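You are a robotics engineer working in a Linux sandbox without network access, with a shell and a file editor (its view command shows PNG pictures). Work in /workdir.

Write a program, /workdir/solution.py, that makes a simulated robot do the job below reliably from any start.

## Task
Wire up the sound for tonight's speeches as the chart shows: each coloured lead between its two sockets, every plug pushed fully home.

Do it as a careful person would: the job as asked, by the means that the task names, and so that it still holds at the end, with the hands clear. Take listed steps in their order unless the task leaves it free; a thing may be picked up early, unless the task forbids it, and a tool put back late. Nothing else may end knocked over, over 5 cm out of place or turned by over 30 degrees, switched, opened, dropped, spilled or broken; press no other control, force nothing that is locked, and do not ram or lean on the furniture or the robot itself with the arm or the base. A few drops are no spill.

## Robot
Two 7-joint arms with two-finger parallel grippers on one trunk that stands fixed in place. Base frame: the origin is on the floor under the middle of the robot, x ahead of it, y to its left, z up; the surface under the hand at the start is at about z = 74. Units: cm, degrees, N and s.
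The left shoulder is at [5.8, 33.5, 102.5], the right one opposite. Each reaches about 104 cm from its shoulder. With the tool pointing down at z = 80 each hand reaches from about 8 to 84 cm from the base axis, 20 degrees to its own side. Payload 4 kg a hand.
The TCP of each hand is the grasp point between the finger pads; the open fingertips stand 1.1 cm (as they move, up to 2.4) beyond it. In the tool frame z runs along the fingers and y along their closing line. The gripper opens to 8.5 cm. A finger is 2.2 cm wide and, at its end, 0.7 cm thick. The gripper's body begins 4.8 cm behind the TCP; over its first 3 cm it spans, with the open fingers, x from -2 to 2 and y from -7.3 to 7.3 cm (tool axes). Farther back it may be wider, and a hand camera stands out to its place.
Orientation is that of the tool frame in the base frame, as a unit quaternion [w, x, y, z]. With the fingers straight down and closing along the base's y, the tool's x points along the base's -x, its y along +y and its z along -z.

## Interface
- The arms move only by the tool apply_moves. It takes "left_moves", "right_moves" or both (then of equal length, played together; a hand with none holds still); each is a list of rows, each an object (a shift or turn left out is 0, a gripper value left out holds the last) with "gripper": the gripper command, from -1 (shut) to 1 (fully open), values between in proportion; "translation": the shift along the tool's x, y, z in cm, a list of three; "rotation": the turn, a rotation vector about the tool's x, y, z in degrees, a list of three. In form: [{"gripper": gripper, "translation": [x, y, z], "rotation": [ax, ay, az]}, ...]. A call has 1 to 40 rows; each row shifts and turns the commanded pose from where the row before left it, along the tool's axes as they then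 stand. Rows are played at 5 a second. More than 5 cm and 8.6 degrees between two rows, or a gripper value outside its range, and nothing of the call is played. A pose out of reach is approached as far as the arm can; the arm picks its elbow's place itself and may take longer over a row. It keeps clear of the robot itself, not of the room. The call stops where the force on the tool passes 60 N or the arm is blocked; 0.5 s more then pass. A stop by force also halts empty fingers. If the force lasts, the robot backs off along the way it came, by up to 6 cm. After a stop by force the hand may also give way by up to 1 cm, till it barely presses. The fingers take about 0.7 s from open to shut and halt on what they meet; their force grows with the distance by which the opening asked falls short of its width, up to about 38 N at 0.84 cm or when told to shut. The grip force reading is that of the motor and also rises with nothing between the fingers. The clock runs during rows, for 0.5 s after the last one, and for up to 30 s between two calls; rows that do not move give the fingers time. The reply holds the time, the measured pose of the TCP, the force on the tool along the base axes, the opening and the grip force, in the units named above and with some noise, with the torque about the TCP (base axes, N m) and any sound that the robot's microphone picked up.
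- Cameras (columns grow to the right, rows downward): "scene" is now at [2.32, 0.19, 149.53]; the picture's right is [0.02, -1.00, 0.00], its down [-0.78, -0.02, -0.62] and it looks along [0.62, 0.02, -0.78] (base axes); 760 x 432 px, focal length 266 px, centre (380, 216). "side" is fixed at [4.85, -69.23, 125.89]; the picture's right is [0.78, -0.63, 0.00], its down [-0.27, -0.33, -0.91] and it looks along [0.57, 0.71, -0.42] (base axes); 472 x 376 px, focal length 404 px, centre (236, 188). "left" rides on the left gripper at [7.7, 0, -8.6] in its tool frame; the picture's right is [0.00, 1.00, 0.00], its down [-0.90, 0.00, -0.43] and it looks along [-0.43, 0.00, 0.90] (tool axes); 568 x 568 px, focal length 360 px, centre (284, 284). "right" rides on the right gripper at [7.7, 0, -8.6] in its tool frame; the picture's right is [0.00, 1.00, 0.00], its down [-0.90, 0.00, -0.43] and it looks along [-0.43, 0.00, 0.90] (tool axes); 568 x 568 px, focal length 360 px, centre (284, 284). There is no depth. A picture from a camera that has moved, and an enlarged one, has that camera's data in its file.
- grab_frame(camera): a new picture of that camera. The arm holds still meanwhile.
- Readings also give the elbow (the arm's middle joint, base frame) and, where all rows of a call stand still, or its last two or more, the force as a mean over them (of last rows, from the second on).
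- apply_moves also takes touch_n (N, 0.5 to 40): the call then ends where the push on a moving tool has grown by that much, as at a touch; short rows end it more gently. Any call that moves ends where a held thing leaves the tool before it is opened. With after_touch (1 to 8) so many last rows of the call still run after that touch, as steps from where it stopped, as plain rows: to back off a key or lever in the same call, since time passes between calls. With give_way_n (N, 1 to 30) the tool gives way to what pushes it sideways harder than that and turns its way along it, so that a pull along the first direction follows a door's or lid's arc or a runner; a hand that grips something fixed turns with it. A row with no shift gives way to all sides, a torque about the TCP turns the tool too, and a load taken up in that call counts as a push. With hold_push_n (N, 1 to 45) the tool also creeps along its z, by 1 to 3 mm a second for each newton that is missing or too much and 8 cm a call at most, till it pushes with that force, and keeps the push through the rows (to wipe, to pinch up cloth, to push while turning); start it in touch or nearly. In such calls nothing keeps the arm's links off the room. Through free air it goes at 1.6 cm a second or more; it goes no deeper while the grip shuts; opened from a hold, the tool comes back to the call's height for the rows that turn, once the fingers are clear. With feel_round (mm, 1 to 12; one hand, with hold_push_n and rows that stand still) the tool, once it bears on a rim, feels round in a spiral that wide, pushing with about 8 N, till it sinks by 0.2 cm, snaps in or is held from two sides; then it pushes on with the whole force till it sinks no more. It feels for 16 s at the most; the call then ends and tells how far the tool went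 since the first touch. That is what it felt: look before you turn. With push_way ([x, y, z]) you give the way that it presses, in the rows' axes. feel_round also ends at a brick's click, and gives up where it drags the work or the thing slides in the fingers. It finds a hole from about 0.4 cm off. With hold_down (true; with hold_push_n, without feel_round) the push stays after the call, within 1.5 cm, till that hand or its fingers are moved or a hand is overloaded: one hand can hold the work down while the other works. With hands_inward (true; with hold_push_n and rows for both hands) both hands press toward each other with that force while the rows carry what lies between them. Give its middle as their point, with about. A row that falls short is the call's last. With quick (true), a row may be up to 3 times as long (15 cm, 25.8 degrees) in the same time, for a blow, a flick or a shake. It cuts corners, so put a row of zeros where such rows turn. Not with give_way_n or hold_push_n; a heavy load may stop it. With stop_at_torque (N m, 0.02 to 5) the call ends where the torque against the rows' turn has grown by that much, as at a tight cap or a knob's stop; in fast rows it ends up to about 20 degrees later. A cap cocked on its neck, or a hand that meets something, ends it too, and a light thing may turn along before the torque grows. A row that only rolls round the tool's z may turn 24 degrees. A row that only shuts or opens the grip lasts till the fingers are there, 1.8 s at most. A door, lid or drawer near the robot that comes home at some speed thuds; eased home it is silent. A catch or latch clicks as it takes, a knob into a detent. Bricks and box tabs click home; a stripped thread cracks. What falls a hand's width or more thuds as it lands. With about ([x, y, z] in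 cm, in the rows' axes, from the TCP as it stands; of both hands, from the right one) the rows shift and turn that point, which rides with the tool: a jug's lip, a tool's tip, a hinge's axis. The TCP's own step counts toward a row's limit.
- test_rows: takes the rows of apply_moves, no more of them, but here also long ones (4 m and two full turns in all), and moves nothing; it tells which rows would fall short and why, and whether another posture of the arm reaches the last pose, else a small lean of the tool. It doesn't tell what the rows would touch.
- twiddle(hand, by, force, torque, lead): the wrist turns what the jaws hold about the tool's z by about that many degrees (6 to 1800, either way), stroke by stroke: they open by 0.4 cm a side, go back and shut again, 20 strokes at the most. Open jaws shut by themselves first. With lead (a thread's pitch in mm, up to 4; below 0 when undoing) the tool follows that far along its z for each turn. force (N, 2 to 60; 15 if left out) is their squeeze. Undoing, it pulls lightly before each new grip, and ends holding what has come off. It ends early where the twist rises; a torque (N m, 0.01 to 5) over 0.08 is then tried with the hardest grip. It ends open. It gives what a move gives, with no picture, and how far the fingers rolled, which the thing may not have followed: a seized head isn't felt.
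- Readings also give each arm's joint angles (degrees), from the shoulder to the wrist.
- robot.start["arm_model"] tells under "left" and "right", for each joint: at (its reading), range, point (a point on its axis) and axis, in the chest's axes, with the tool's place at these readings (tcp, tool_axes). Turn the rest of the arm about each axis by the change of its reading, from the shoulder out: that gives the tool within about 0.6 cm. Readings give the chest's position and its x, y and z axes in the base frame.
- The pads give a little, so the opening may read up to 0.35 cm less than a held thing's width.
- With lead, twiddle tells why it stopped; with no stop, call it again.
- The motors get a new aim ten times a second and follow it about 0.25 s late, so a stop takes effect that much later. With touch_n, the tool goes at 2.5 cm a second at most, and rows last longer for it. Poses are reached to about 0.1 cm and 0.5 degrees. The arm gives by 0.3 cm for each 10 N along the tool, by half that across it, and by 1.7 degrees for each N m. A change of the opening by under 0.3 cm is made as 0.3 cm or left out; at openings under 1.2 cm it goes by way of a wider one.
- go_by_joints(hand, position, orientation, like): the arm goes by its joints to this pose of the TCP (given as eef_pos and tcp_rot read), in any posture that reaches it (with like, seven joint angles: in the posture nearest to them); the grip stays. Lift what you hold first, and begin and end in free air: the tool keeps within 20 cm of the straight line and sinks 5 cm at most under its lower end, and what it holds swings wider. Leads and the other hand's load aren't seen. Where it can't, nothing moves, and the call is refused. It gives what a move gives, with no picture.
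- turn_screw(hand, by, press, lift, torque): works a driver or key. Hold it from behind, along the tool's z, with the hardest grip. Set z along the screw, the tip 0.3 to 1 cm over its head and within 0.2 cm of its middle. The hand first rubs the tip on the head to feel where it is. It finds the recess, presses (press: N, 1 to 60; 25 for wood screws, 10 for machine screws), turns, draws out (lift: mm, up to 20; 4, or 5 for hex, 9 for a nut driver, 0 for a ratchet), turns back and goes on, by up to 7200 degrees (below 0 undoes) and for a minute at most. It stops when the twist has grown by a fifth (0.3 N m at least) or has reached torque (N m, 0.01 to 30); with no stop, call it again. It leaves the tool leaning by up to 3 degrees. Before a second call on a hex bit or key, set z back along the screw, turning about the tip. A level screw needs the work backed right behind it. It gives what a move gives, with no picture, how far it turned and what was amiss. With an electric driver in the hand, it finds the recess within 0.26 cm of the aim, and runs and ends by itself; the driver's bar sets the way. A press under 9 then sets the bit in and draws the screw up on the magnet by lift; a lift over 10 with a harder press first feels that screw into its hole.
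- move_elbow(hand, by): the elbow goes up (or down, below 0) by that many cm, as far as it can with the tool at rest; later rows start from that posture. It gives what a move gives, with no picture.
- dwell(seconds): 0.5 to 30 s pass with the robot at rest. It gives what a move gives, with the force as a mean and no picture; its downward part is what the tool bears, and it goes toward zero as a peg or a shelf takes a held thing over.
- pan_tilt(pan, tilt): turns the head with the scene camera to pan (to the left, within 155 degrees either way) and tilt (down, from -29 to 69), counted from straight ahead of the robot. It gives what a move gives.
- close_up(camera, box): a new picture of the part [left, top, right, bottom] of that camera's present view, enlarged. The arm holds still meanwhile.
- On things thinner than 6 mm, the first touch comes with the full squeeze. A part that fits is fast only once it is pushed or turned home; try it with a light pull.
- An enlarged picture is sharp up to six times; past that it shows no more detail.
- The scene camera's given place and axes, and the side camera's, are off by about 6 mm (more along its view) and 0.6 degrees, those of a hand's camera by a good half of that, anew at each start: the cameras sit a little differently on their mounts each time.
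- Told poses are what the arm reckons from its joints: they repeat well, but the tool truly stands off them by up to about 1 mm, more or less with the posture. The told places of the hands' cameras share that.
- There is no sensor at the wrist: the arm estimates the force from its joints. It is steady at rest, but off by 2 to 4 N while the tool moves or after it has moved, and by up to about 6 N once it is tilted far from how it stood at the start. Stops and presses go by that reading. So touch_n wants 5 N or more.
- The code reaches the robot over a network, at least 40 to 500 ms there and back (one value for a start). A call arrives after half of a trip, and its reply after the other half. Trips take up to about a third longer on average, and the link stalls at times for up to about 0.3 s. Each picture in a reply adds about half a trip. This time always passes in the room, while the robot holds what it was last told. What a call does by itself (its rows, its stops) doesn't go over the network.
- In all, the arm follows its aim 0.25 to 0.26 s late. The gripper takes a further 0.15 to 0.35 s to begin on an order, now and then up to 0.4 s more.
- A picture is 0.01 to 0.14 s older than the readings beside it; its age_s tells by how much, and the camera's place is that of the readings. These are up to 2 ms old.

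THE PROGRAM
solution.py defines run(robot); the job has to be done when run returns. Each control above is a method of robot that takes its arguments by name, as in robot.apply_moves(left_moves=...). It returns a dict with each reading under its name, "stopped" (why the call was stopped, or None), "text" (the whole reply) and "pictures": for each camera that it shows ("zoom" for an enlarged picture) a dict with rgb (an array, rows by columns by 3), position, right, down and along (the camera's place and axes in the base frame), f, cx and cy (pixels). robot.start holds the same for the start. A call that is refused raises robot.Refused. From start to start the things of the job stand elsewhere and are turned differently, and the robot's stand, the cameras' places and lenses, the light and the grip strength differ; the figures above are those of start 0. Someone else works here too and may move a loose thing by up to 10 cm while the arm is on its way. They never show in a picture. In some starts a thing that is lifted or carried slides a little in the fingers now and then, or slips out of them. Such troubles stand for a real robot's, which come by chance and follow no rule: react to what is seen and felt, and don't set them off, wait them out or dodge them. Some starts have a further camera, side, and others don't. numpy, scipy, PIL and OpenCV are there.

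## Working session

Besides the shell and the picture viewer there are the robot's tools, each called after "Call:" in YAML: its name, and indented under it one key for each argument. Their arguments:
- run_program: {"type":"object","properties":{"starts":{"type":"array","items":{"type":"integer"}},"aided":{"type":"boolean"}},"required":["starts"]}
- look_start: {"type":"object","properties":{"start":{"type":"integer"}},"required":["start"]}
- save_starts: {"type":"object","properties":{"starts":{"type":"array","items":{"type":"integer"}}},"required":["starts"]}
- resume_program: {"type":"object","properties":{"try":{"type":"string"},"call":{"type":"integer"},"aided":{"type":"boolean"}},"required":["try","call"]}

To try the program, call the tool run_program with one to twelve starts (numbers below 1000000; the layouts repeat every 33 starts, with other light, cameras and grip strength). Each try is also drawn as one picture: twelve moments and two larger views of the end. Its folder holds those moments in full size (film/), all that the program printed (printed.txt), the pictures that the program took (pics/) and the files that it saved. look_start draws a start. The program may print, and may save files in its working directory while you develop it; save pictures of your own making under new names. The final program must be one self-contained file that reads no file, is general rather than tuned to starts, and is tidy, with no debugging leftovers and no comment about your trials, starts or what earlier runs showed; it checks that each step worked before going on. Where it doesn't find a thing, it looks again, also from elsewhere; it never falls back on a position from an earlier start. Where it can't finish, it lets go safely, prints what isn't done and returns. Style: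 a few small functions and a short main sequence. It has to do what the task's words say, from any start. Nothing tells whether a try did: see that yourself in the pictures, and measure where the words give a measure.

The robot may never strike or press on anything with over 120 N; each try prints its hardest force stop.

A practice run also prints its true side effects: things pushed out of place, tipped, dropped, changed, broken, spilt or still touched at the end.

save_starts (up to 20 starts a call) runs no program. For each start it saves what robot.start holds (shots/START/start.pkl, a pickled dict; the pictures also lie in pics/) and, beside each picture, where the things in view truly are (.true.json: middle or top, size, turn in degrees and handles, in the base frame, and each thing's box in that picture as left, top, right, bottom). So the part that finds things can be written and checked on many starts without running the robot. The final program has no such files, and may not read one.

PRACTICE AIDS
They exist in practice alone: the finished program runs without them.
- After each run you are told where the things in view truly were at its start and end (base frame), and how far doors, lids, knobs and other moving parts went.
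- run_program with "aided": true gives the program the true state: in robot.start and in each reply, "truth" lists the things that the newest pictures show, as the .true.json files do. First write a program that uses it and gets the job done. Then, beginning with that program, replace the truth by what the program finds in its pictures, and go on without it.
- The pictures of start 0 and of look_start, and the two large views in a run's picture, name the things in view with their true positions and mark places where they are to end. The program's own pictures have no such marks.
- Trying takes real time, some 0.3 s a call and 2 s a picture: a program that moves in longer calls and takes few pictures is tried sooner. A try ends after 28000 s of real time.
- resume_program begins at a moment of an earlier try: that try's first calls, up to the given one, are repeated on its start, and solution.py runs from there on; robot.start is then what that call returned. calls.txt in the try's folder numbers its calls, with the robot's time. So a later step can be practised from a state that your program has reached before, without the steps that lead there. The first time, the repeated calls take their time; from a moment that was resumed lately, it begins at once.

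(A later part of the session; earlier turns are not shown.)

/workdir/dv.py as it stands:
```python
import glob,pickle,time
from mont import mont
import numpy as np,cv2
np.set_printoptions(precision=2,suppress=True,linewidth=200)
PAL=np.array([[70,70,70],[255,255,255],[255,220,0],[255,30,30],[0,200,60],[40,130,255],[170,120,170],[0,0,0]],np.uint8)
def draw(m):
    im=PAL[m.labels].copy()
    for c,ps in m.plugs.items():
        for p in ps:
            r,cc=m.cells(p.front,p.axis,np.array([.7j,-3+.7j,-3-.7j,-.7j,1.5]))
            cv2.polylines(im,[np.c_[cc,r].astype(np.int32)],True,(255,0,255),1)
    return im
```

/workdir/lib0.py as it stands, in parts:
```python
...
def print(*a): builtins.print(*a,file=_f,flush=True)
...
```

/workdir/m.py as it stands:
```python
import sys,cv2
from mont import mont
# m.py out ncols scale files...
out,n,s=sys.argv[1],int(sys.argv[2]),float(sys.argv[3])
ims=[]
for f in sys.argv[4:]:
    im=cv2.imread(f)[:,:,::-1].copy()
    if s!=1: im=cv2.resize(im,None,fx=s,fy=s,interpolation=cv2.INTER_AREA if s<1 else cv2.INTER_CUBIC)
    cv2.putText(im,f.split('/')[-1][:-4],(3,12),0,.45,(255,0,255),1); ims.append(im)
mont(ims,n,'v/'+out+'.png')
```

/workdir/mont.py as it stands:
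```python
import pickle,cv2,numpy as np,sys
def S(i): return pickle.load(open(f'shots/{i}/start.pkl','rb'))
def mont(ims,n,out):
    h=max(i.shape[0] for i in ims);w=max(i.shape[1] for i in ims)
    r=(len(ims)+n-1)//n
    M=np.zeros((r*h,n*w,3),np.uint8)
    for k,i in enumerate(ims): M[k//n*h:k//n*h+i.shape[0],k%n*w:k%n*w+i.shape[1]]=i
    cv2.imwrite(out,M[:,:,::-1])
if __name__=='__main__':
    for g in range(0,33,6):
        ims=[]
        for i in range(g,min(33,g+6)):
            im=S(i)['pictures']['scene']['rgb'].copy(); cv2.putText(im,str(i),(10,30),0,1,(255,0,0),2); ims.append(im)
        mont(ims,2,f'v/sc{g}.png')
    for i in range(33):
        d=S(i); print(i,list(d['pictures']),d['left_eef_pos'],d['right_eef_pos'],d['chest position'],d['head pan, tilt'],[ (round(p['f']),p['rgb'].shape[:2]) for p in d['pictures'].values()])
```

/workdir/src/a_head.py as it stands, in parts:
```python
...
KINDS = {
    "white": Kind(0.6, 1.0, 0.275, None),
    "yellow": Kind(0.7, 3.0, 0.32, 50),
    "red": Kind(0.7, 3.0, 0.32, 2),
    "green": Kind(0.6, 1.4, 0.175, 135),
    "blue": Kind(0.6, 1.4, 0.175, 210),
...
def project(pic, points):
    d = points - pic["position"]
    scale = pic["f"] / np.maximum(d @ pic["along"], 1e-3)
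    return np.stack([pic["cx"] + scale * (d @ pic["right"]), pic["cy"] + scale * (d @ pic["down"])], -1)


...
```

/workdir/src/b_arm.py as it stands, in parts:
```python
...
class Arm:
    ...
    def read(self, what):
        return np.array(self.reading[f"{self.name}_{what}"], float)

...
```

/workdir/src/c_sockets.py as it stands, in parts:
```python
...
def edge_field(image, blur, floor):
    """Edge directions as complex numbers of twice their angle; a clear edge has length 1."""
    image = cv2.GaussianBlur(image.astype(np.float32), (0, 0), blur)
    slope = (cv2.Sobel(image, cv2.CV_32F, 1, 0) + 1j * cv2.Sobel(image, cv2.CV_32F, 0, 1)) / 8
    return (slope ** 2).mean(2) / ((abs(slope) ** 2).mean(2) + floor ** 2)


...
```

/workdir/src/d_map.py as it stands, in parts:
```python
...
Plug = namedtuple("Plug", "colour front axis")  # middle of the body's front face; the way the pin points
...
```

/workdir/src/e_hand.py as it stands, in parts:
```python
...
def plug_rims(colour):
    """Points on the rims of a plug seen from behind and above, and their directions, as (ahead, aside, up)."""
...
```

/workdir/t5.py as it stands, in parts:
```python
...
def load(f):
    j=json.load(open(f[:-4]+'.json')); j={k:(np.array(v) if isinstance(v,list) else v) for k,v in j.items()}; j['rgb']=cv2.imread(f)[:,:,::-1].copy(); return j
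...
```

```bash
cd /workdir; tail -qn1 runs/014*/out.txt; cat > s.sh <<'EOF'
# s.sh run : short story of a run
grep -E "^\[.*(TASK|SETBACK|rake|drag|down 0\.[2-9])|pop|thud|passed|blocked|left the|leaves" /workdir/runs/$1/out.txt | cut -c1-${2:-190} | head -${3:-70}
EOF
sh s.sh 014_start0 190 32; grep "gap " runs/014_start0/out.txt | cut -d' ' -f1,3-6 | head -42 | paste - - - - - -
```

```text
[1937] END real 2887
[607] END real 1517
[580] END real 1151
[521] END real 1140
[56] TASK 8 green [ 62.8 -17.8  74.5] -67.8 True None
[56] SETBACK a lead lies where the fingers cannot get at it
[59] TASK 2 yellow [61.55 11.98 74.5 ] 74.2 True None
[59] drag right [57.74  0.14 74.5 ] 12.05 [-18.   0.   0.]
[78] TASK 0 white [50.62 35.12 74.5 ] 109.2 True left
[84] down 0.32
[127] TASK 1 white [56.09  8.47 74.5 ] -68.8 True left
[164] TASK 8 green [ 62.95 -17.83  74.5 ] -65.8 True None
[164] drag right [58.3  -7.73 74.5 ] 10.79 [-9.4   3.42  0.  ]
[182] TASK 9 blue [ 45.25 -36.17  74.5 ] -89.8 True right
   232 t390.9 r 1r [59.47, -36.18, 78.78] y-0.6 t29.4 F [-3.0, -0.3, 3.1] g 0.64 STOP 1 (right hand): the arm was blocked; the commanded pose is now the measured one
   261 t422.0 r 1r [59.47, -36.17, 78.94] y-0.4 t29.3 F [-4.1, 1.3, 3.5] g 0.59 STOP 1 (right hand): the arm was blocked; the commanded pose is now the measured one
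   290 t451.8 r 1r [59.46, -36.18, 78.94] y-0.4 t29.2 F [-4.0, 0.7, 2.9] g 0.55 STOP 1 (right hand): the arm was blocked; the commanded pose is now the measured one
[295] SETBACK the blue plug does not go fully home
[301] TASK 6 blue [45.82 10.63 74.5 ] 87.2 True right
[404] SETBACK the blue plug does not go fully home
[410] TASK 2 yellow [52.3  12.77 74.5 ] 66.2 True left
[416] down 0.32
[456] TASK 3 yellow [48.92 -8.65 74.5 ] -83.8 True None
[456] drag left [52.73 17.62 74.5 ] 26.82 [5.   8.66 0.  ]
   468 t702.5 l 16r [55.15, 26.1, 85.97] y-106.8 t7.8 F [11.1, -13.1, -20.2] g 0.2 STOP 4 (left hand): the force on the tool passed its limit at 68 N (the readings are from after the 
[471] TASK 3 yellow [49.38  2.09 74.5 ] -104.8 True left
[479] down 0.29
[514] TASK 7 red [ 45.52 -21.7   74.5 ] -98.8 True right
[520] down 0.25
[599] TASK 5 red [46.76 19.28 74.5 ] 90.2 True left
[643] TASK 8 green [ 53.6  -15.43  74.5 ] -73.8 True None
[643] drag right [51.13 -5.92 74.5 ] 9.47 [-3.5  -6.06  0.  ]
[662] TASK 8 green [ 51.81 -21.1   74.5 ] -63.8 True right
[758] SETBACK the green plug does not go fully home
[764] TASK 4 green [50.44 25.3  74.5 ] 90.2 True left
[898] SETBACK the blue plug does not go fully home
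[105] 0 0.02 -0.14 0.6	[121] 0 -0.1 0.02 0.54	[158] 1 0.08 0.02 0.78	[210] 9 0.28 -0.06 0.78	[237] 9 0.39 -0.06 0.65	[266] 9 0.4 -0.04 0.66
[295] 9 0.33 -0.06 0.6	[331] 6 0.15 -0.08 0.71	[356] 6 0.21 -0.06 0.72	[380] 6 0.21 -0.06 0.73	[404] 6 0.15 -0.08 0.72	[431] 2 1.18 -0.02 0.75
[450] 2 0.04 -0.02 0.77	[493] 3 0.67 -0.04 0.73	[508] 3 0.11 -0.02 0.79	[535] 7 0.48 -0.06 0.7	[548] 7 0.27 -0.04 0.68	[571] 7 0.17 -0.06 0.72
[593] 7 0.14 -0.02 0.73	[620] 5 1.2 0.02 0.72	[637] 5 0.08 -0.02 0.79	[692] 8 0.22 -0.1 0.75	[714] 8 0.24 -0.08 0.77	[736] 8 0.19 -0.08 0.75
[758] 8 0.26 -0.06 0.71	[793] 4 -0.02 0.0 0.76	[802] 0 0.06 0.02 0.71	[805] 1 0.08 0.0 0.79	[808] 2 0.08 0.02 0.77	[811] 3 0.08 -0.02 0.76
[814] 4 -0.02 -0.02 0.78	[817] 5 0.02 -0.04 0.77	[823] 6 0.2 -0.06 0.73	[848] 6 0.22 -0.06 0.75	[873] 6 0.19 -0.04 0.75	[898] 6 0.22 -0.04 0.71
[907] 0 0.06 0.0 0.73	[910] 1 0.07 0.0 0.76	[913] 2 0.05 0.02 0.78	[916] 3 0.09 0.0 0.77	[919] 4 -0.03 -0.04 0.75	[922] 5 0.06 -0.02 0.76
```

```bash
cd /workdir && cat > t7.py <<'EOF'
from dv import *
for f in ('a_head','b_arm','c_sockets','d_map','e_hand'): exec(open(f'src/{f}.py').read())
L=[e for e in pickle.load(open('runs/014_start0/log.pkl','rb')) if e['tag']=='seat'][:28:2]
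ims=[]
for e in L:
    pic=e['pic']; im=(np.sqrt(pic['rgb']/255.)*255).astype(np.uint8)
    for u in project(pic,e['mouth']+plug_rims(e['colour'])[0]): cv2.circle(im,tuple(u.astype(int).tolist()),1,(255,0,255),-1)
    ims.append(im[150:520,190:380])
mont(ims,7,'v/a.png')
EOF
python3 t7.py
```

```text
(no output)
```

View /workdir/v/a.png

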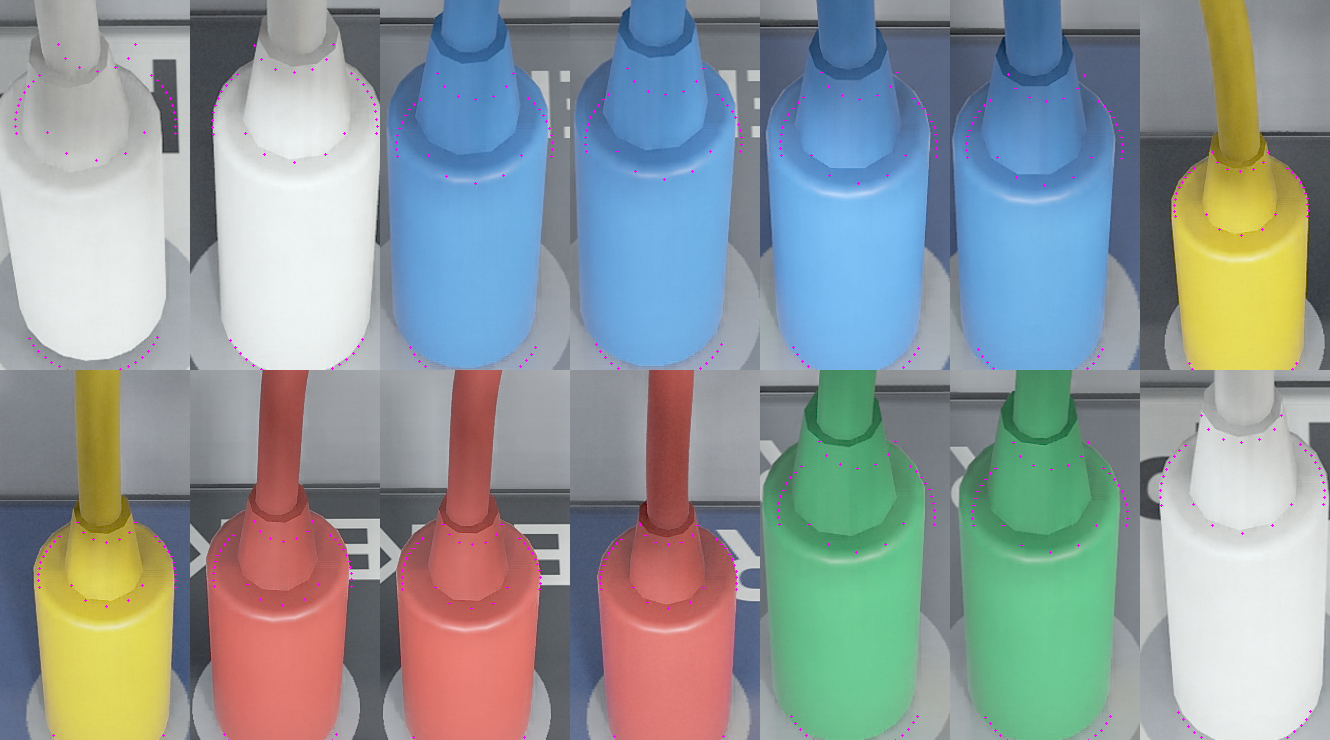

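```bash
cd /workdir && sh s.sh 014_start20 190 40; echo; sh s.sh 014_start21 190 34; grep -E "^\[.*(gap|felt) " runs/014_start20/out.txt | cut -c1-170 | sed -n 5,22p; python3 m.py a 3 0.5 $(ls runs/014_start20/0*_top.jpg | head -18); python3 m.py b 3 0.5 $(ls runs/014_start21/0*_top.jpg | head -15)
```

```text
[56] TASK 8 green [ 45.25 -50.95  74.5 ] -97.91 True right
[90] TASK 4 green [56.9  10.07 74.5 ] 71.09 True None
[90] drag right [52.38 -2.73 74.5 ] 13.3 [-13.16  -4.79   0.  ]
[109] TASK 4 green [47.34  2.8  74.5 ] 57.09 True right
[146] TASK 0 white [54.71 21.25 74.5 ] 91.09 True None
[146] rake left [54.8  17.01 74.5 ] 3.83 0 8 0
[158] TASK 2 yellow [54.95  2.8  74.5 ] 85.09 True None
[158] rake left [55.36  1.97 74.5 ] 0.48 0 8 0
[170] TASK 2 yellow [47.88  2.24 74.5 ] 105.09 True left
[215] TASK 3 yellow [ 46.47 -23.21  74.5 ] -63.91 True right
[257] TASK 0 white [50.47 29.19 74.5 ] 75.09 True left
[318] TASK 1 white [43.08 -7.16 74.5 ] -93.91 True left
[326] down 0.37
   338 t601.5 l 3r feel_round=4 hold_push_n=11 [57.47, 15.31, 79.97] y0.2 t11.3 F [-3.2, -0.6, 0.4] g 0.0 STOP 3 (left hand): the held thing left the tool; the commanded pose is now the meas
[372] SETBACK the white plug does not go fully home
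[378] TASK 7 red [ 45.1 -27.3  74.5] -82.91 True right
[423] TASK 5 red [45.98  5.86 74.5 ] 80.09 True None
[423] drag right [ 47.28 -23.89  74.5 ] 30.08 [-4.7  -1.71  0.  ]
[434] SETBACK the right arm was held up
[443] TASK 5 red [46.18  4.14 74.5 ] 76.09 True None
[443] drag right [ 47.24 -28.2   74.5 ] 33.16 [ 2.5  -4.33  0.  ]
[462] TASK 5 red [46.   -0.02 74.5 ] 85.09 True None
[462] SETBACK a lead lies where the fingers cannot get at it
[465] TASK 5 red [46.   -0.02 74.5 ] 85.09 True right
[475] SETBACK the right arm was held up
[484] TASK 5 red [48.34 -3.41 74.5 ] 50.09 True right
[495] SETBACK the right arm was held up
[504] TASK 9 blue [ 37.55 -44.17  74.5 ] -85.91 True right
[539] TASK 6 blue [35.4  -4.99 74.5 ] 95.09 True right
[572] TASK 5 red [49.01 -4.32 74.5 ] 44.09 True None
[572] drag right [ 44.93 -29.87  74.5 ] 29.57 [-1.74 -9.85  0.  ]
[583] SETBACK the right arm was held up
[592] TASK 5 red [ 44.78 -10.61  74.5 ] 69.09 True None
[592] SETBACK a lead lies where the fingers cannot get at it
[595] TASK 5 red [ 44.78 -10.61  74.5 ] 69.09 True None
[595] SETBACK a lead lies where the fingers cannot get at it
[598] TASK 5 red [ 44.78 -10.61  74.5 ] 69.09 True None
[598] SETBACK a lead lies where the fingers cannot get at it
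[601] TASK 5 red [ 44.78 -10.61  74.5 ] 69.09 True None
[601] SETBACK a lead lies where the fingers cannot get at it

[56] TASK 7 red [ 36.09 -11.66  74.5 ] -142.97 True None
[56] drag left [48.95  1.82 74.5 ] 18.59 [  3.13 -17.73   0.  ]
[76] TASK 5 red [53.03 12.6  74.5 ] 88.03 True left
[124] TASK 7 red [ 32.72 -19.5   74.5 ] 170.03 True right
[167] TASK 0 white [47.08 34.49 74.5 ] 84.03 True left
[201] TASK 1 white [60.06 47.24 74.5 ] 3.03 True None
[201] drag left [50.28 46.12 74.5 ] 8.38 [-10.72  -9.     0.  ]
[211] SETBACK the left arm was held up
[218] TASK 1 white [59.05 47.16 74.5 ] 6.03 True None
[218] drag left [50.28 45.98 74.5 ] 8.41 [-9.4  -3.42  0.  ]
[227] SETBACK the left arm was held up
[234] TASK 2 yellow [37.06 11.53 74.5 ] 128.03 True None
[234] SETBACK a lead lies where the fingers cannot get at it
[237] TASK 1 white [60.06 47.16 74.5 ] 4.03 True None
[237] drag left [50.29 45.99 74.5 ] 8.39 [-10.72  -9.     0.  ]
[246] SETBACK the left arm was held up
   248 t404.7 l 2r [50.89, 44.36, 81.48] y7.4 t0.8 F [15.8, 3.4, -19.4] g 0.19 STOP 2 (left hand): the force on the tool passed its limit at 79 N (the readings are from after the 
   249 t405.8 l 6r [51.04, 45.14, 82.09] y6.2 t3.3 F [15.1, 0.3, -17.8] g 0.23 STOP 3 (left hand): the force on the tool passed its limit at 81 N (the readings are from after the 
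[252] TASK 4 green [41.67 23.29 74.5 ] 96.03 True left
[289] TASK 8 green [ 49.36 -40.28  74.5 ] -81.97 True right
[324] TASK 1 white [59.   47.41 74.5 ] 6.03 True None
[324] drag left [50.27 46.27 74.5 ] 8.26 [-9.4  -3.42  0.  ]
[326] SETBACK the white cord is not where it was seen
[332] TASK 1 white [59.1  47.49 74.5 ] 7.03 True None
[332] drag left [50.26 46.26 74.5 ] 8.36 [-10.   0.   0.]
[334] SETBACK the white cord is not where it was seen
[340] TASK 9 blue [ 42.83 -28.14  74.5 ] -82.97 True right
[375] TASK 6 blue [38.45 15.29 74.5 ] 95.03 True right
[410] TASK 2 yellow [35.82  9.51 74.5 ] 135.03 True None
[410] drag right [39.74  5.66 74.5 ] 5.1 [10.72  9.    0.  ]
[429] TASK 1 white [59.   47.41 74.5 ] 6.03 True None
[429] drag left [50.25 46.26 74.5 ] 8.28 [-9.4  -3.42  0.  ]
[431] SETBACK the white cord is not where it was seen
[437] TASK 1 white [59.   47.41 74.5 ] 6.03 True None
[186] felt [ 1.72 -0.11 -0.  ] [([57.8, 8.0, 77.2], -90.0, 90), ([46.7, -23.0, 74.7], -151.0, 90)]
[190] gap 2 1.24 -0.1 0.76 [([57.8, 8.0, 77.2], -90.0, 90), ([46.7, -23.0, 74.7], -151.0, 90)]
[209] gap 2 0.08 -0.06 0.79 [([59.0, 8.0, 77.2], -90.0, 90), ([45.9, -22.4, 74.7], -155.0, 90)]
[231] felt [ 1.95  0.   -0.03] [([59.0, 8.0, 77.2], -90.0, 90), ([58.1, -2.5, 77.2], -89.0, 91)]
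[235] gap 3 1.11 -0.02 0.73 [([59.0, 8.0, 77.2], -90.0, 90), ([58.1, -2.5, 77.2], -89.0, 91)]
[251] gap 3 0.01 -0.02 0.8 [([59.0, 8.0, 77.2], -90.0, 90), ([59.0, -2.5, 77.2], -90.0, 90)]
[274] felt [ 0.63 -0.08 -0.33] [([57.5, 25.5, 77.0], -91.0, 94), ([43.2, -6.4, 74.7], -179.0, 93)]
[285] gap 0 0.36 -0.14 0.59 [([57.7, 25.5, 77.1], -90.0, 94), ([43.2, -6.3, 74.7], -180.0, 93)]
[312] gap 0 -0.08 -0.08 0.68 [([58.0, 25.5, 77.2], -90.0, 89), ([43.1, -5.6, 74.7], 176.0, 92)]
[338] felt [0.83 0.15 0.75] [([58.0, 25.5, 77.2], -91.0, 90), ([57.5, 15.0, 76.7], -86.0, 102)]
[353] gap 1 0.94 -0.1 0.56 [([58.0, 25.5, 77.2], -91.0, 90), ([57.5, 15.0, 76.7], -86.0, 102)]
[359] gap 1 0.95 -0.08 0.58 [([58.0, 25.5, 77.2], -91.0, 90), ([57.5, 15.0, 76.8], -87.0, 101)]
[365] gap 1 0.93 -0.06 0.59 [([58.0, 25.5, 77.2], -91.0, 91), ([57.5, 15.0, 76.8], -87.0, 101)]
[372] gap 1 0.91 -0.04 0.58 [([58.0, 25.5, 77.2], -91.0, 91), ([57.5, 15.0, 76.8], -87.0, 100)]
[395] felt [ 2.05 -0.02 -0.12] [([45.8, 5.6, 74.7], -11.0, 90), ([57.9, -33.0, 77.3], -61.0, 89)]
[399] gap 7 1.03 0.0 0.73 [([45.8, 5.6, 74.7], -11.0, 90), ([57.9, -33.0, 77.3], -61.0, 89)]
[417] gap 7 -0.06 -0.02 0.73 [([45.8, 5.2, 74.7], -10.0, 90), ([59.0, -33.0, 77.2], -78.0, 90)]
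[520] felt [ 0.87  0.01 -0.04] [([35.5, -6.2, 74.6], 11.0, 90), ([57.7, -51.2, 77.2], 86.0, 89)]
```

View /workdir/v/a.png

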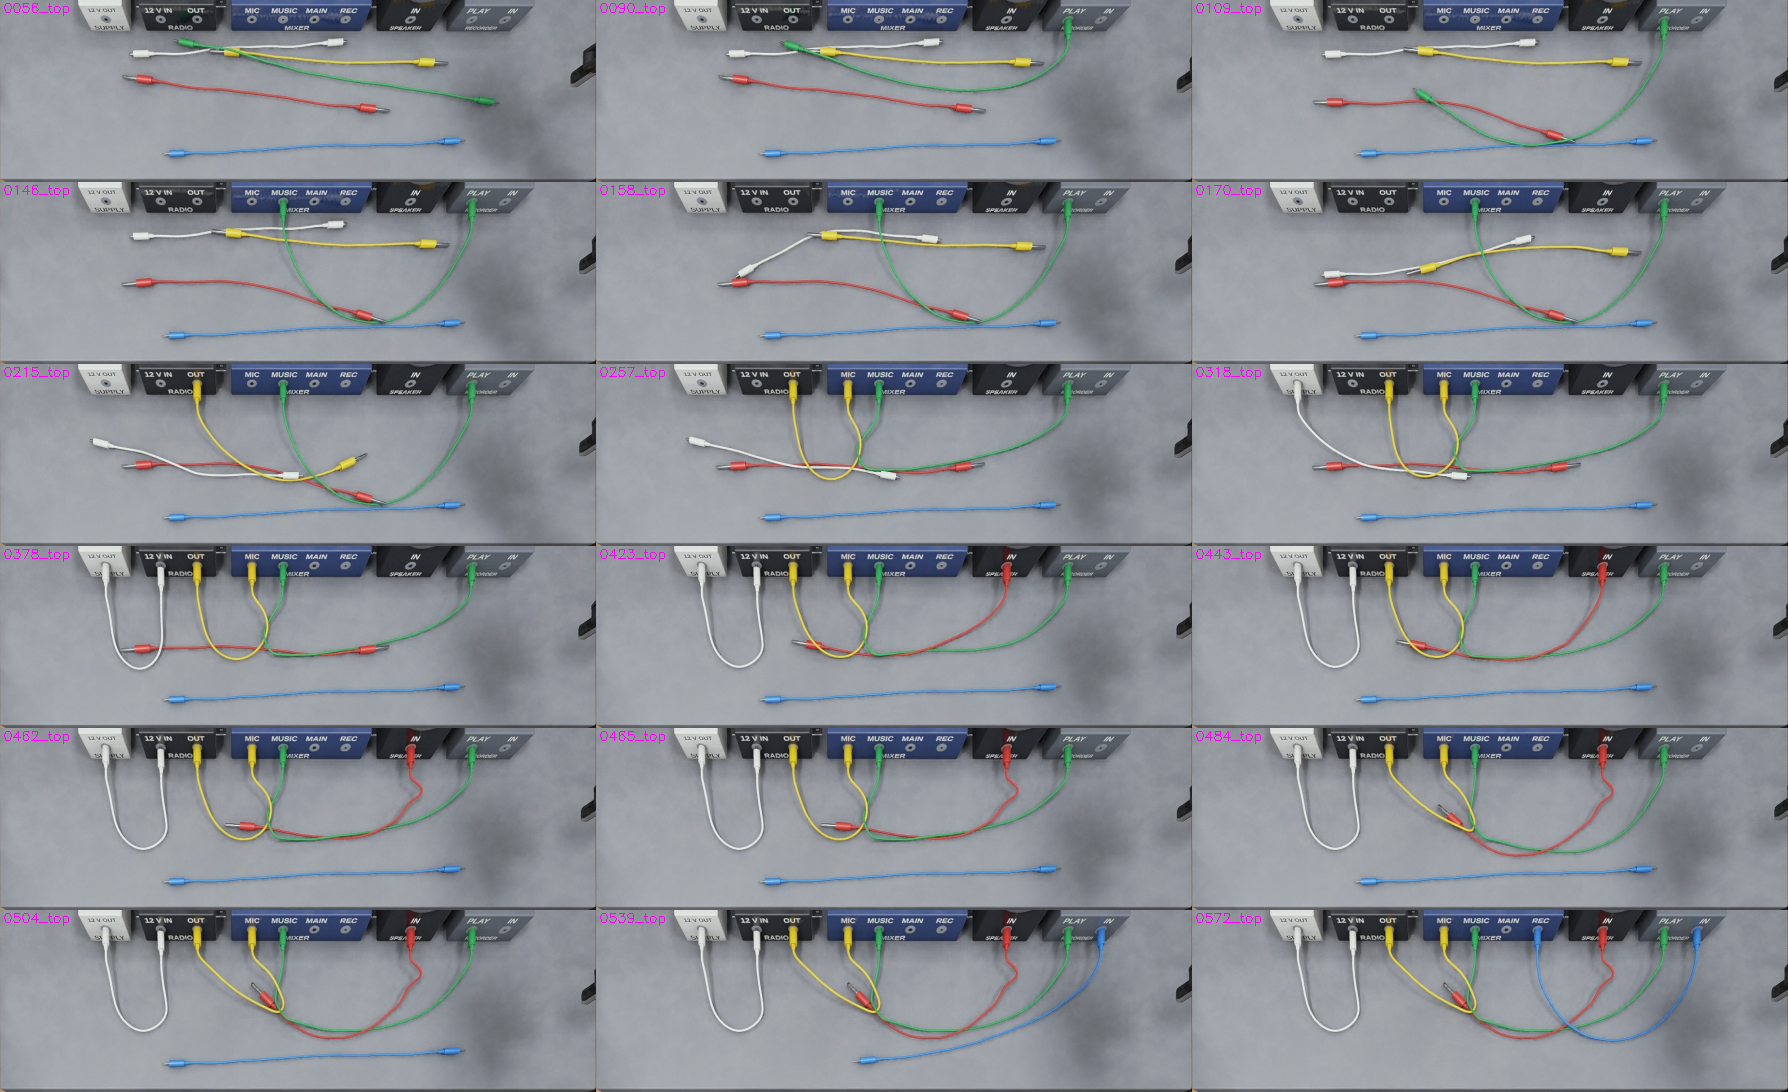

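View /workdir/v/b.png

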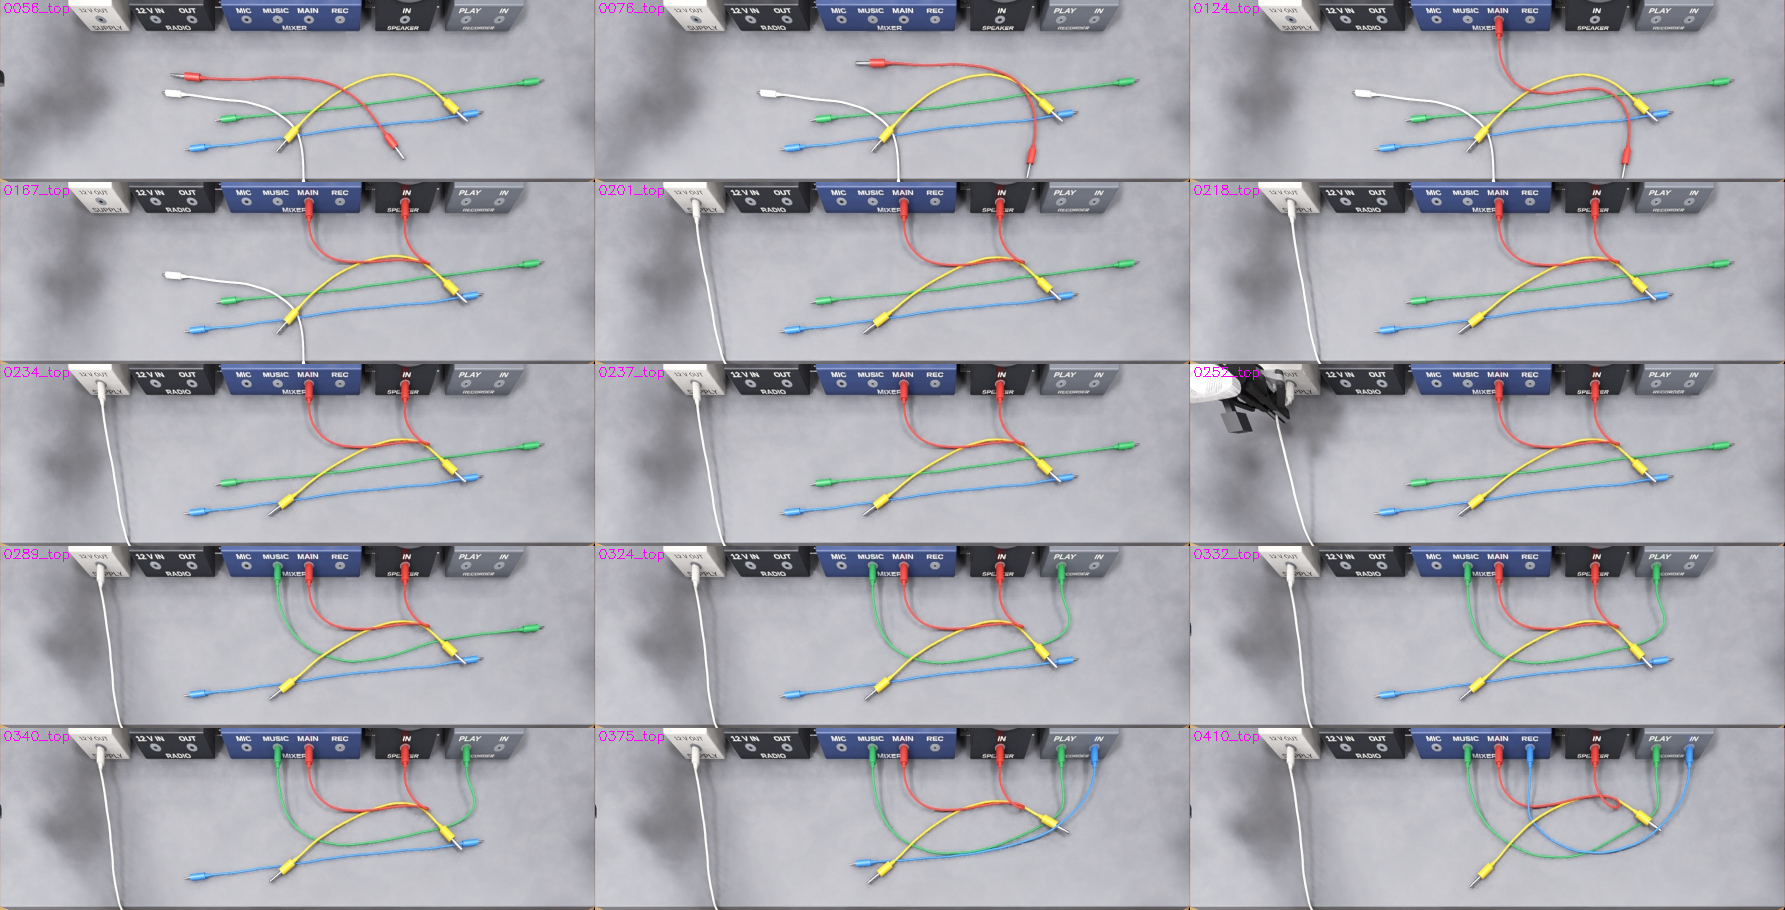

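```bash
cd /workdir && for r in 013_start8 014_start0 014_start6 014_start20 014_start21; do echo $r $(grep -B1 "heard: snap" runs/$r/out.txt | grep -o "F \[-[0-9]*" | cut -c5- | paste -d/ - -); done; grep -h "feel_round" runs/01[34]*/out.txt | sed 's/.*hand): //' | cut -c1-60 | sort | uniq -c; grep -h -o "heard: .*" runs/01[34]*/out.txt | sort | uniq -c; sed -n '/^\[318\] TASK/,/^\[338\]/p' runs/014_start20/out.txt | cut -c1-200 | tail -14; python3 m.py a 3 0.5 $(ls runs/014_start0/0*_top.jpg | head -15) $(ls runs/014_start6/0*_top.jpg | head -12)
```

```text
013_start8 16/17 17/18 2/16 13/14 15/16 17/15 11/18 16/1 10/11
014_start0 16/17 15/12 11/11 22/19 16/17 8/12 12/12 10/11 19/14 1/
014_start6 1/17 15/21 19/13 11/14 15/19 18/16 16/12 13/17 16/23
014_start20 12/12 17/19 17/17 9/11 48/9 15/12 16/16 20/19
014_start21 20/19 9/8 16/17 19/16 19/15 20/17 18/14 13/14 12/13
      1    156 t292.1 l 3r feel_round=4 hold_push_n=11 [57.08, 35.53
      1    184 t323.7 l 3r feel_round=4 hold_push_n=11 [57.03, 45.55
      1    274 t502.5 l 3r feel_round=4 hold_push_n=11 [57.02, 25.58
      1    554 t968.5 r 3r feel_round=4 hold_push_n=11 [56.92, -20.4
      1    94 t186.5 l 3r feel_round=4 hold_push_n=11 [62.28, 40.15,
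     42 it sank and bears again, or is held from two sides; the comm
      1 the held thing left the tool; the commanded pose is now the 
     47 heard: snap
[326] down 0.37
   327 t567.7 l 1r [43.32, -5.08, 76.99] y-95.0 t7.7 F [-2.8, 1.1, 2.5] g 1.8 
   328 t569.1 l 1r [43.32, -5.05, 77.0] y-95.0 t7.7 F [-2.5, 1.0, 1.6] g 1.19 
   329 t572.1 l 2r touch_n=12 [43.27, -5.03, 82.43] y-95.0 t7.7 F [-1.7, 0.5, 0.5] g 1.19 
   330 t577.8 l 12r touch_n=12 [49.42, 5.16, 82.43] y0.3 t7.8 F [-1.5, -0.6, 0.7] g 1.19 
   331 t582.6 l 3r touch_n=12 [49.37, 15.22, 82.37] y0.2 t7.7 F [-3.7, 1.0, 0.9] g 1.19 
[333] held [ 0.1 -0.5  0.   3.6] 0.7
   334 t588.0 l 2r touch_n=12 [54.29, 15.22, 79.06] y0.2 t11.5 F [-2.3, 0.0, 1.1] g 1.19 
   335 t589.5 l 4r [55.88, 15.23, 79.11] y0.2 t11.4 F [-1.9, 1.0, 0.1] g 1.19 
   336 t590.5 l 1r [55.88, 15.24, 79.14] y0.2 t11.5 F [-1.9, 0.9, 0.1] g 1.19 
   337 t591.5 l 1r [55.86, 15.15, 79.24] y0.2 t11.5 F [-2.3, 0.5, 0.4] g 1.19 
[337] aligned [56.25 15.15 77.3 ] [59.52 15.18 77.28] [([58.0, 25.5, 77.2], -90.0, 90), ([56.5, 15.1, 76.9], -87.0, 96)]
   338 t601.5 l 3r feel_round=4 hold_push_n=11 [57.47, 15.31, 79.97] y0.2 t11.3 F [-3.2, -0.6, 0.4] g 0.0 STOP 3 (left hand): the held thing left the tool; the commanded pose is now the measured one t
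[338] felt [0.83 0.15 0.75] [([58.0, 25.5, 77.2], -91.0, 90), ([57.5, 15.0, 76.7], -86.0, 102)]
```

View /workdir/v/a.png

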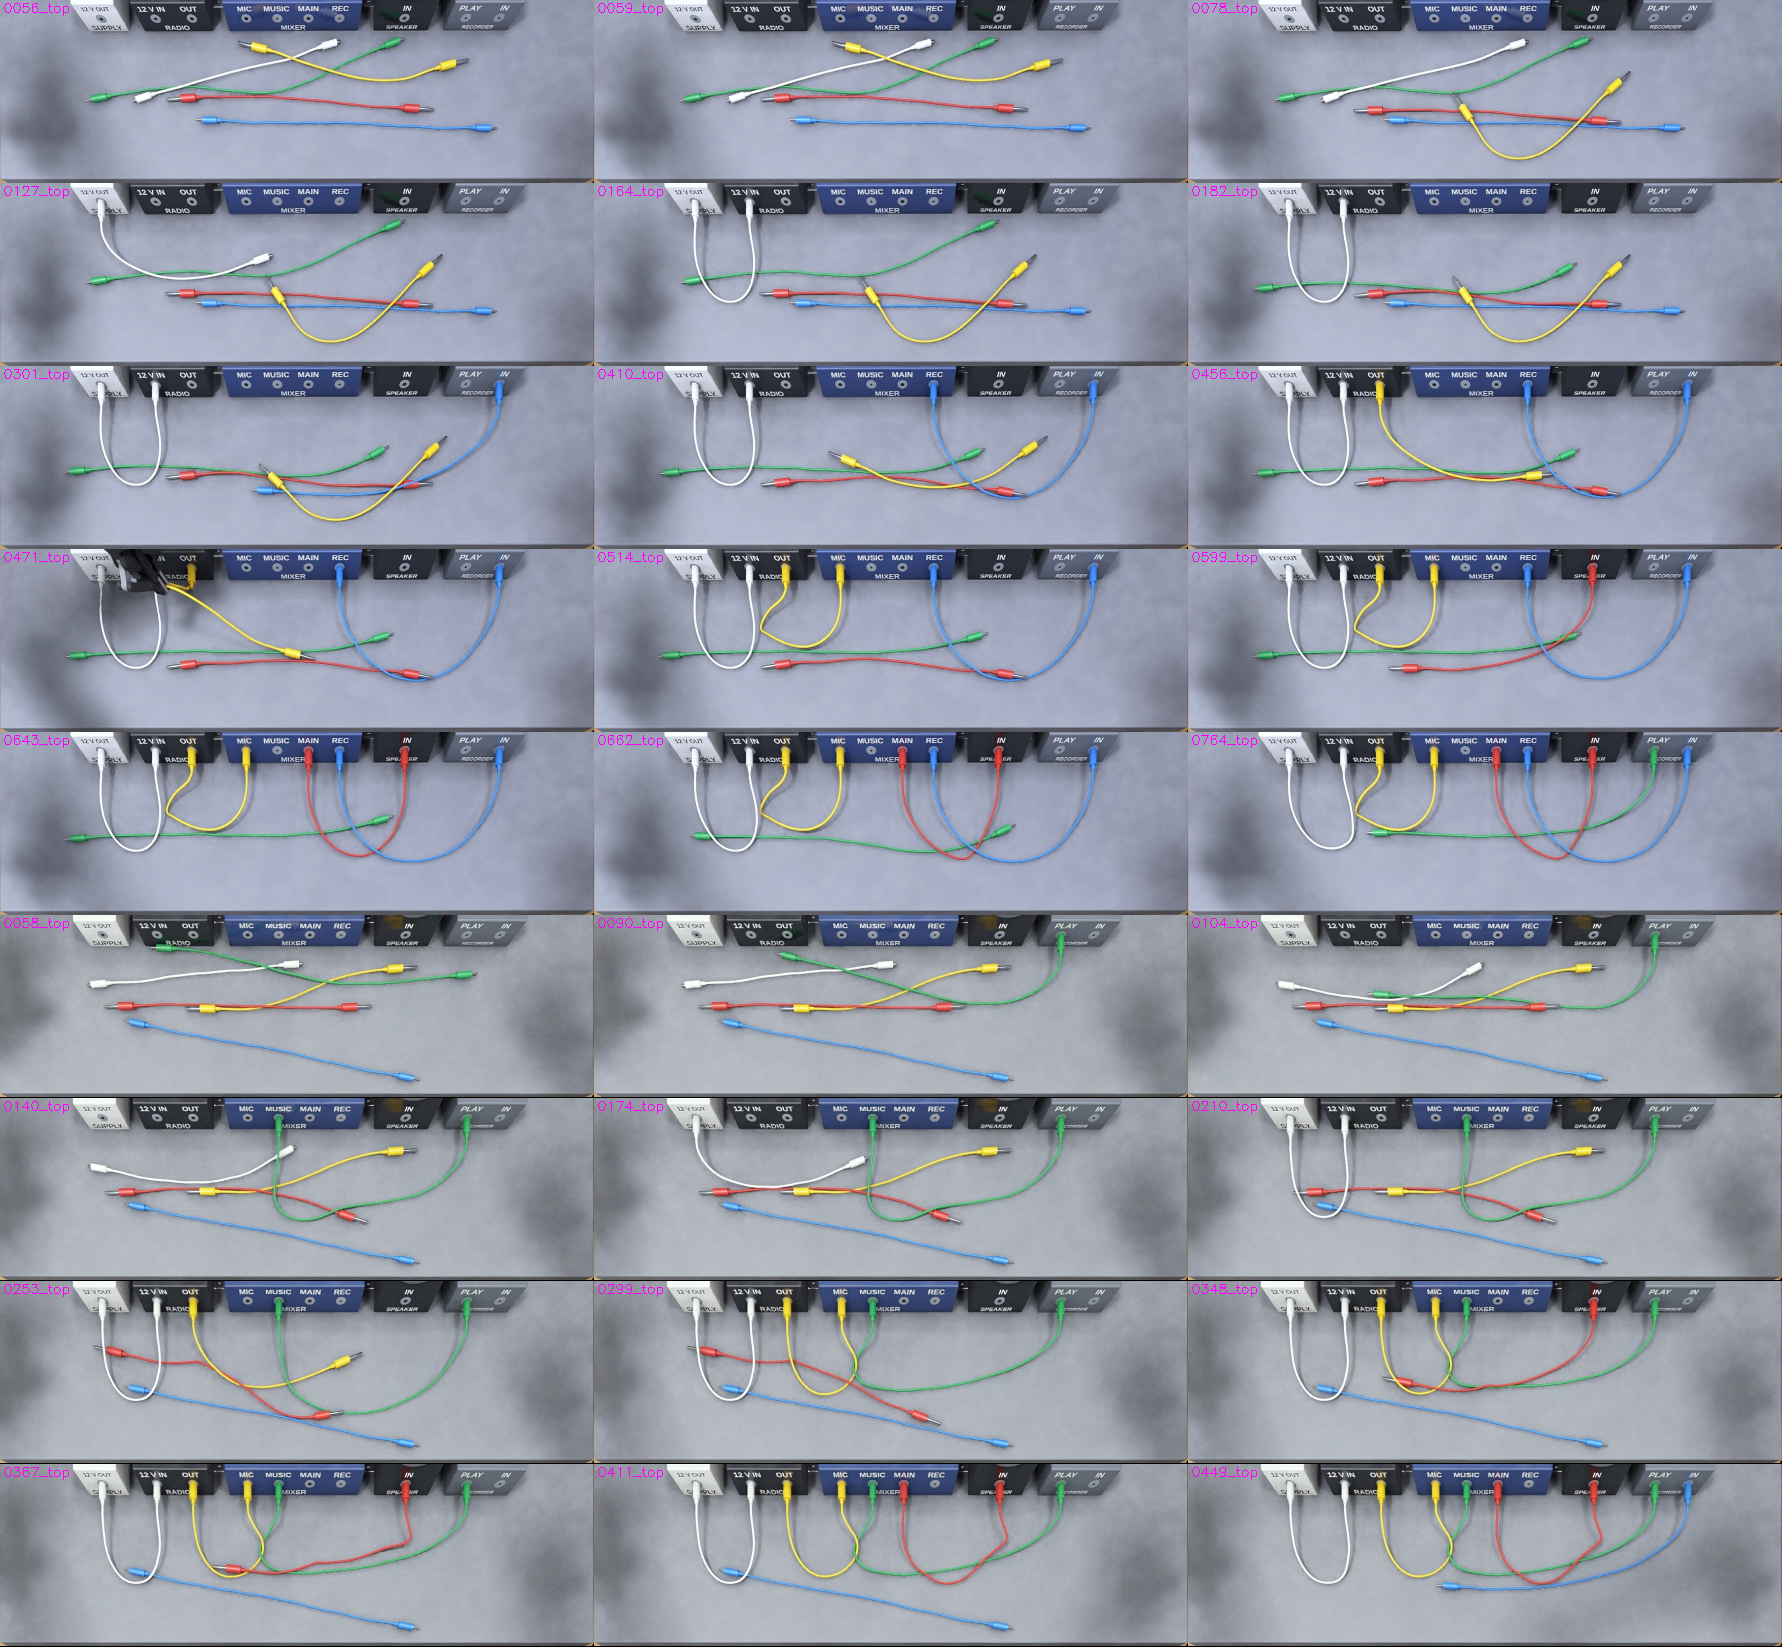

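```bash
cd /workdir && grep -h -B1 -A3 "feel_round" runs/01[34]*/out.txt | grep -B1 -A3 -P "feel_round(?!.*STOP)" | cut -c1-260 | head -24; cat > t8.py <<'EOF'
from dv import *
for f in ('a_head','b_arm','c_sockets','d_map','e_hand'): exec(open(f'src/{f}.py').read())
E=[]
for d in sorted(glob.glob('runs/01[34]*')):
    for e in pickle.load(open(d+'/log.pkl','rb')):
        if e['tag']=='held':
            p=Plug(*e['plug']); at,R=e['pose']; c=at+R@(p.front+p.axis*(KINDS[p.colour].pin-4)/2)
            T=min([t for t in e['truth'] if t['name']==p.colour+' plug'],key=lambda t:np.linalg.norm(t['centre']-c))
            if T['tilt']==90 and abs(T['centre'][2]-c[2])<.13: E.append((e,p,T['centre']-c,edge_field(np.sqrt(e['pic']["rgb"] + 4.0), 2, 0.06 / 2 ** 0.5)))
print(len(E),np.mean([e[2] for e in E],0),np.std([e[2] for e in E],0))
def sc(e,p,ed,off,ahead,r,a0,a1):
    an=np.radians(np.r_[np.linspace(a0,a1,10),-np.linspace(a0,a1,10)]); A=np.c_[p.axis,Y,np.cross(p.axis,Y)]
    P=np.c_[0*an+ahead,r*np.sin(an),r*np.cos(an)]+off; Tn=np.c_[0*an,np.cos(an),-np.sin(an)]
    u,v=(project(e['pic'],p.front+q@A.T) for q in (P,P+.01*Tn)); c,rr=np.clip(u.astype(int),0,567).T
    return -(ed[rr,c]*np.exp(-2j*np.angle((v-u)@[1,1j]))).real.mean()
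offs=[max(([a,y,0] for a in np.arange(-.6,.6,.01) for y in np.arange(-.12,.12,.02)),key=lambda o:sc(e,p,ed,o,-.05,KINDS[p.colour].radius,0,65)+sc(e,p,ed,o,-2.95,KINDS[p.colour].radius,80,135)) for e,p,_,ed in E]
print(np.array([o[0]-e[2][0] for o,e in zip(offs,E)]))
for group in (('white',),('red','yellow'),('green','blue')):
    k=KINDS[group[0]]
    for name,(a,r,a0,a1) in dict(end=(-4,.28,0,80),endback=(-4,.28,70,110),base=(-3,.38,0,70),rear=(-2.95,k.radius,80,135),front=(-.05,k.radius,0,65),tip=(k.pin-.05,k.pin_radius,0,70)).items():
        S=[(np.mean([sc(e,p,ed,o,a+da,r+dr,a0,a1) for (e,p,_,ed),o in zip(E,offs) if p.colour in group]),a+da,r+dr) for da in np.arange(-.2,.21,.02) for dr in np.arange(-.06,.061,.01)]
        print(group,name,np.array(max(S)))
EOF
python3 t8.py
```

```text
[93] aligned [61.28 40.45 77.32] [64.51 40.49 77.28] [([61.2, 40.5, 77.3], 91.0, 89), ([55.3, 9.6, 74.6], 24.0, 90)]
   94 t186.5 l 3r feel_round=4 hold_push_n=11 [62.28, 40.15, 79.9] y0.6 t6.3 F [-5.6, 3.2, 0.1] g 1.23  the left tool went since the first touch: [0.41, -0.37, 0.31]
[94] felt [ 0.68 -0.23  0.26] [([62.5, 40.3, 77.4], 98.0, 84), ([55.2, 9.9, 74.6], 20.0, 90)]
   95 t187.4 l 1r [62.29, 40.16, 79.92] y0.4 t6.1 F [-7.5, 1.8, 1.0] g 1.23 
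   96 t188.4 l 1r [62.31, 40.18, 79.93] y0.4 t5.9 F [-11.2, 1.6, 1.9] g 1.23 
--
[273] aligned [56.19 25.68 77.36] [59.43 25.67 77.29] [([56.2, 25.6, 77.3], -89.0, 89), ([43.2, -6.5, 74.7], -178.0, 93)]
   274 t502.5 l 3r feel_round=4 hold_push_n=11 [57.02, 25.58, 78.98] y0.1 t6.0 F [-6.7, -0.2, -9.6] g 1.22  the left tool went since the first touch: [0.39, -0.08, -0.25]
[274] felt [ 0.63 -0.08 -0.33] [([57.5, 25.5, 77.0], -91.0, 94), ([43.2, -6.4, 74.7], -179.0, 93)]
   275 t503.4 l 1r [57.01, 25.57, 78.97] y0.1 t6.0 F [-12.4, 0.5, -3.7] g 1.22 
   276 t504.4 l 1r [57.02, 25.57, 78.97] y0.1 t6.0 F [-16.8, 0.6, -0.7] g 1.22 
--
[553] aligned [ 56.18 -20.46  77.31] [ 59.53 -20.5   77.27] [([56.2, -20.4, 77.2], 54.0, 91), ([58.2, -51.2, 77.2], 92.0, 90)]
   554 t968.5 r 3r feel_round=4 hold_push_n=11 [56.92, -20.48, 79.06] y-0.0 t8.3 F [-9.1, -1.7, 0.2] g 1.22  the right tool went since the first touch: [0.56, 0.01, -0.08]
[554] felt [ 0.93  0.01 -0.17] [([57.7, -20.5, 77.1], -10.0, 92), ([58.2, -51.2, 77.2], 92.0, 90)]
   555 t969.4 r 1r [56.93, -20.48, 79.07] y-0.0 t8.1 F [-12.8, -2.0, 1.9] g 1.22 
   556 t970.4 r 1r [56.96, -20.49, 79.07] y0.1 t7.9 F [-15.8, -2.0, 2.9] g 1.22 
--
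[183] aligned [56.38 45.61 77.25] [59.51 45.55 77.23] [([56.3, 45.6, 77.3], -80.0, 92), ([26.5, 40.7, 63.4], 174.0, 6)]
   184 t323.7 l 3r feel_round=4 hold_push_n=11 [57.03, 45.55, 79.1] y-0.1 t8.9 F [-10.1, -3.2, 1.8] g 1.25  the left tool went since the first touch: [0.37, -0.13, -0.11]
[184] felt [ 0.61 -0.07 -0.24] [([57.5, 45.5, 77.1], -75.0, 93), ([26.5, 41.1, 64.5], 179.0, 8)]
   185 t324.6 l 1r [57.04, 45.55, 79.11] y-0.1 t8.8 F [-10.8, -3.4, 0.5] g 1.25 
   186 t325.6 l 1r [57.05, 45.54, 79.12] y0.0 t8.6 F [-14.2, -2.5, 1.8] g 1.25 
--
35 [-0.08 -0.01  0.01] [0.1  0.05 0.04]
[0.06 0.11 0.04 0.11 0.03 0.01 0.13 0.04 0.1  0.38 0.35 0.09 0.12 0.1  0.2  0.2  0.07 0.25 0.08 0.16 0.25 0.08 0.11 0.07 0.01 0.11 0.01 0.2  0.14 0.13 0.05 0.1  0.06 0.05 0.03]
('white',) end [ 0.49 -4.02  0.26]
('white',) endback [ 0.71 -3.82  0.3 ]
('white',) base [ 0.69 -2.8   0.44]
('white',) rear [ 0.9  -2.95  0.61]
('white',) front [ 0.63 -0.05  0.61]
('white',) tip [0.44 0.79 0.26]
('red', 'yellow') end [ 0.69 -4.04  0.26]
('red', 'yellow') endback [ 0.77 -4.02  0.29]
('red', 'yellow') base [ 0.74 -3.    0.36]
('red', 'yellow') rear [ 0.91 -2.97  0.69]
('red', 'yellow') front [ 0.95 -0.05  0.7 ]
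('red', 'yellow') tip [0.77 2.89 0.28]
('green', 'blue') end [ 0.6  -4.02  0.26]
('green', 'blue') endback [ 0.78 -4.02  0.27]
('green', 'blue') base [ 0.75 -2.86  0.39]
('green', 'blue') rear [ 0.86 -2.97  0.59]
('green', 'blue') front [ 0.94 -0.05  0.6 ]
('green', 'blue') tip [0.45 1.31 0.14]
```

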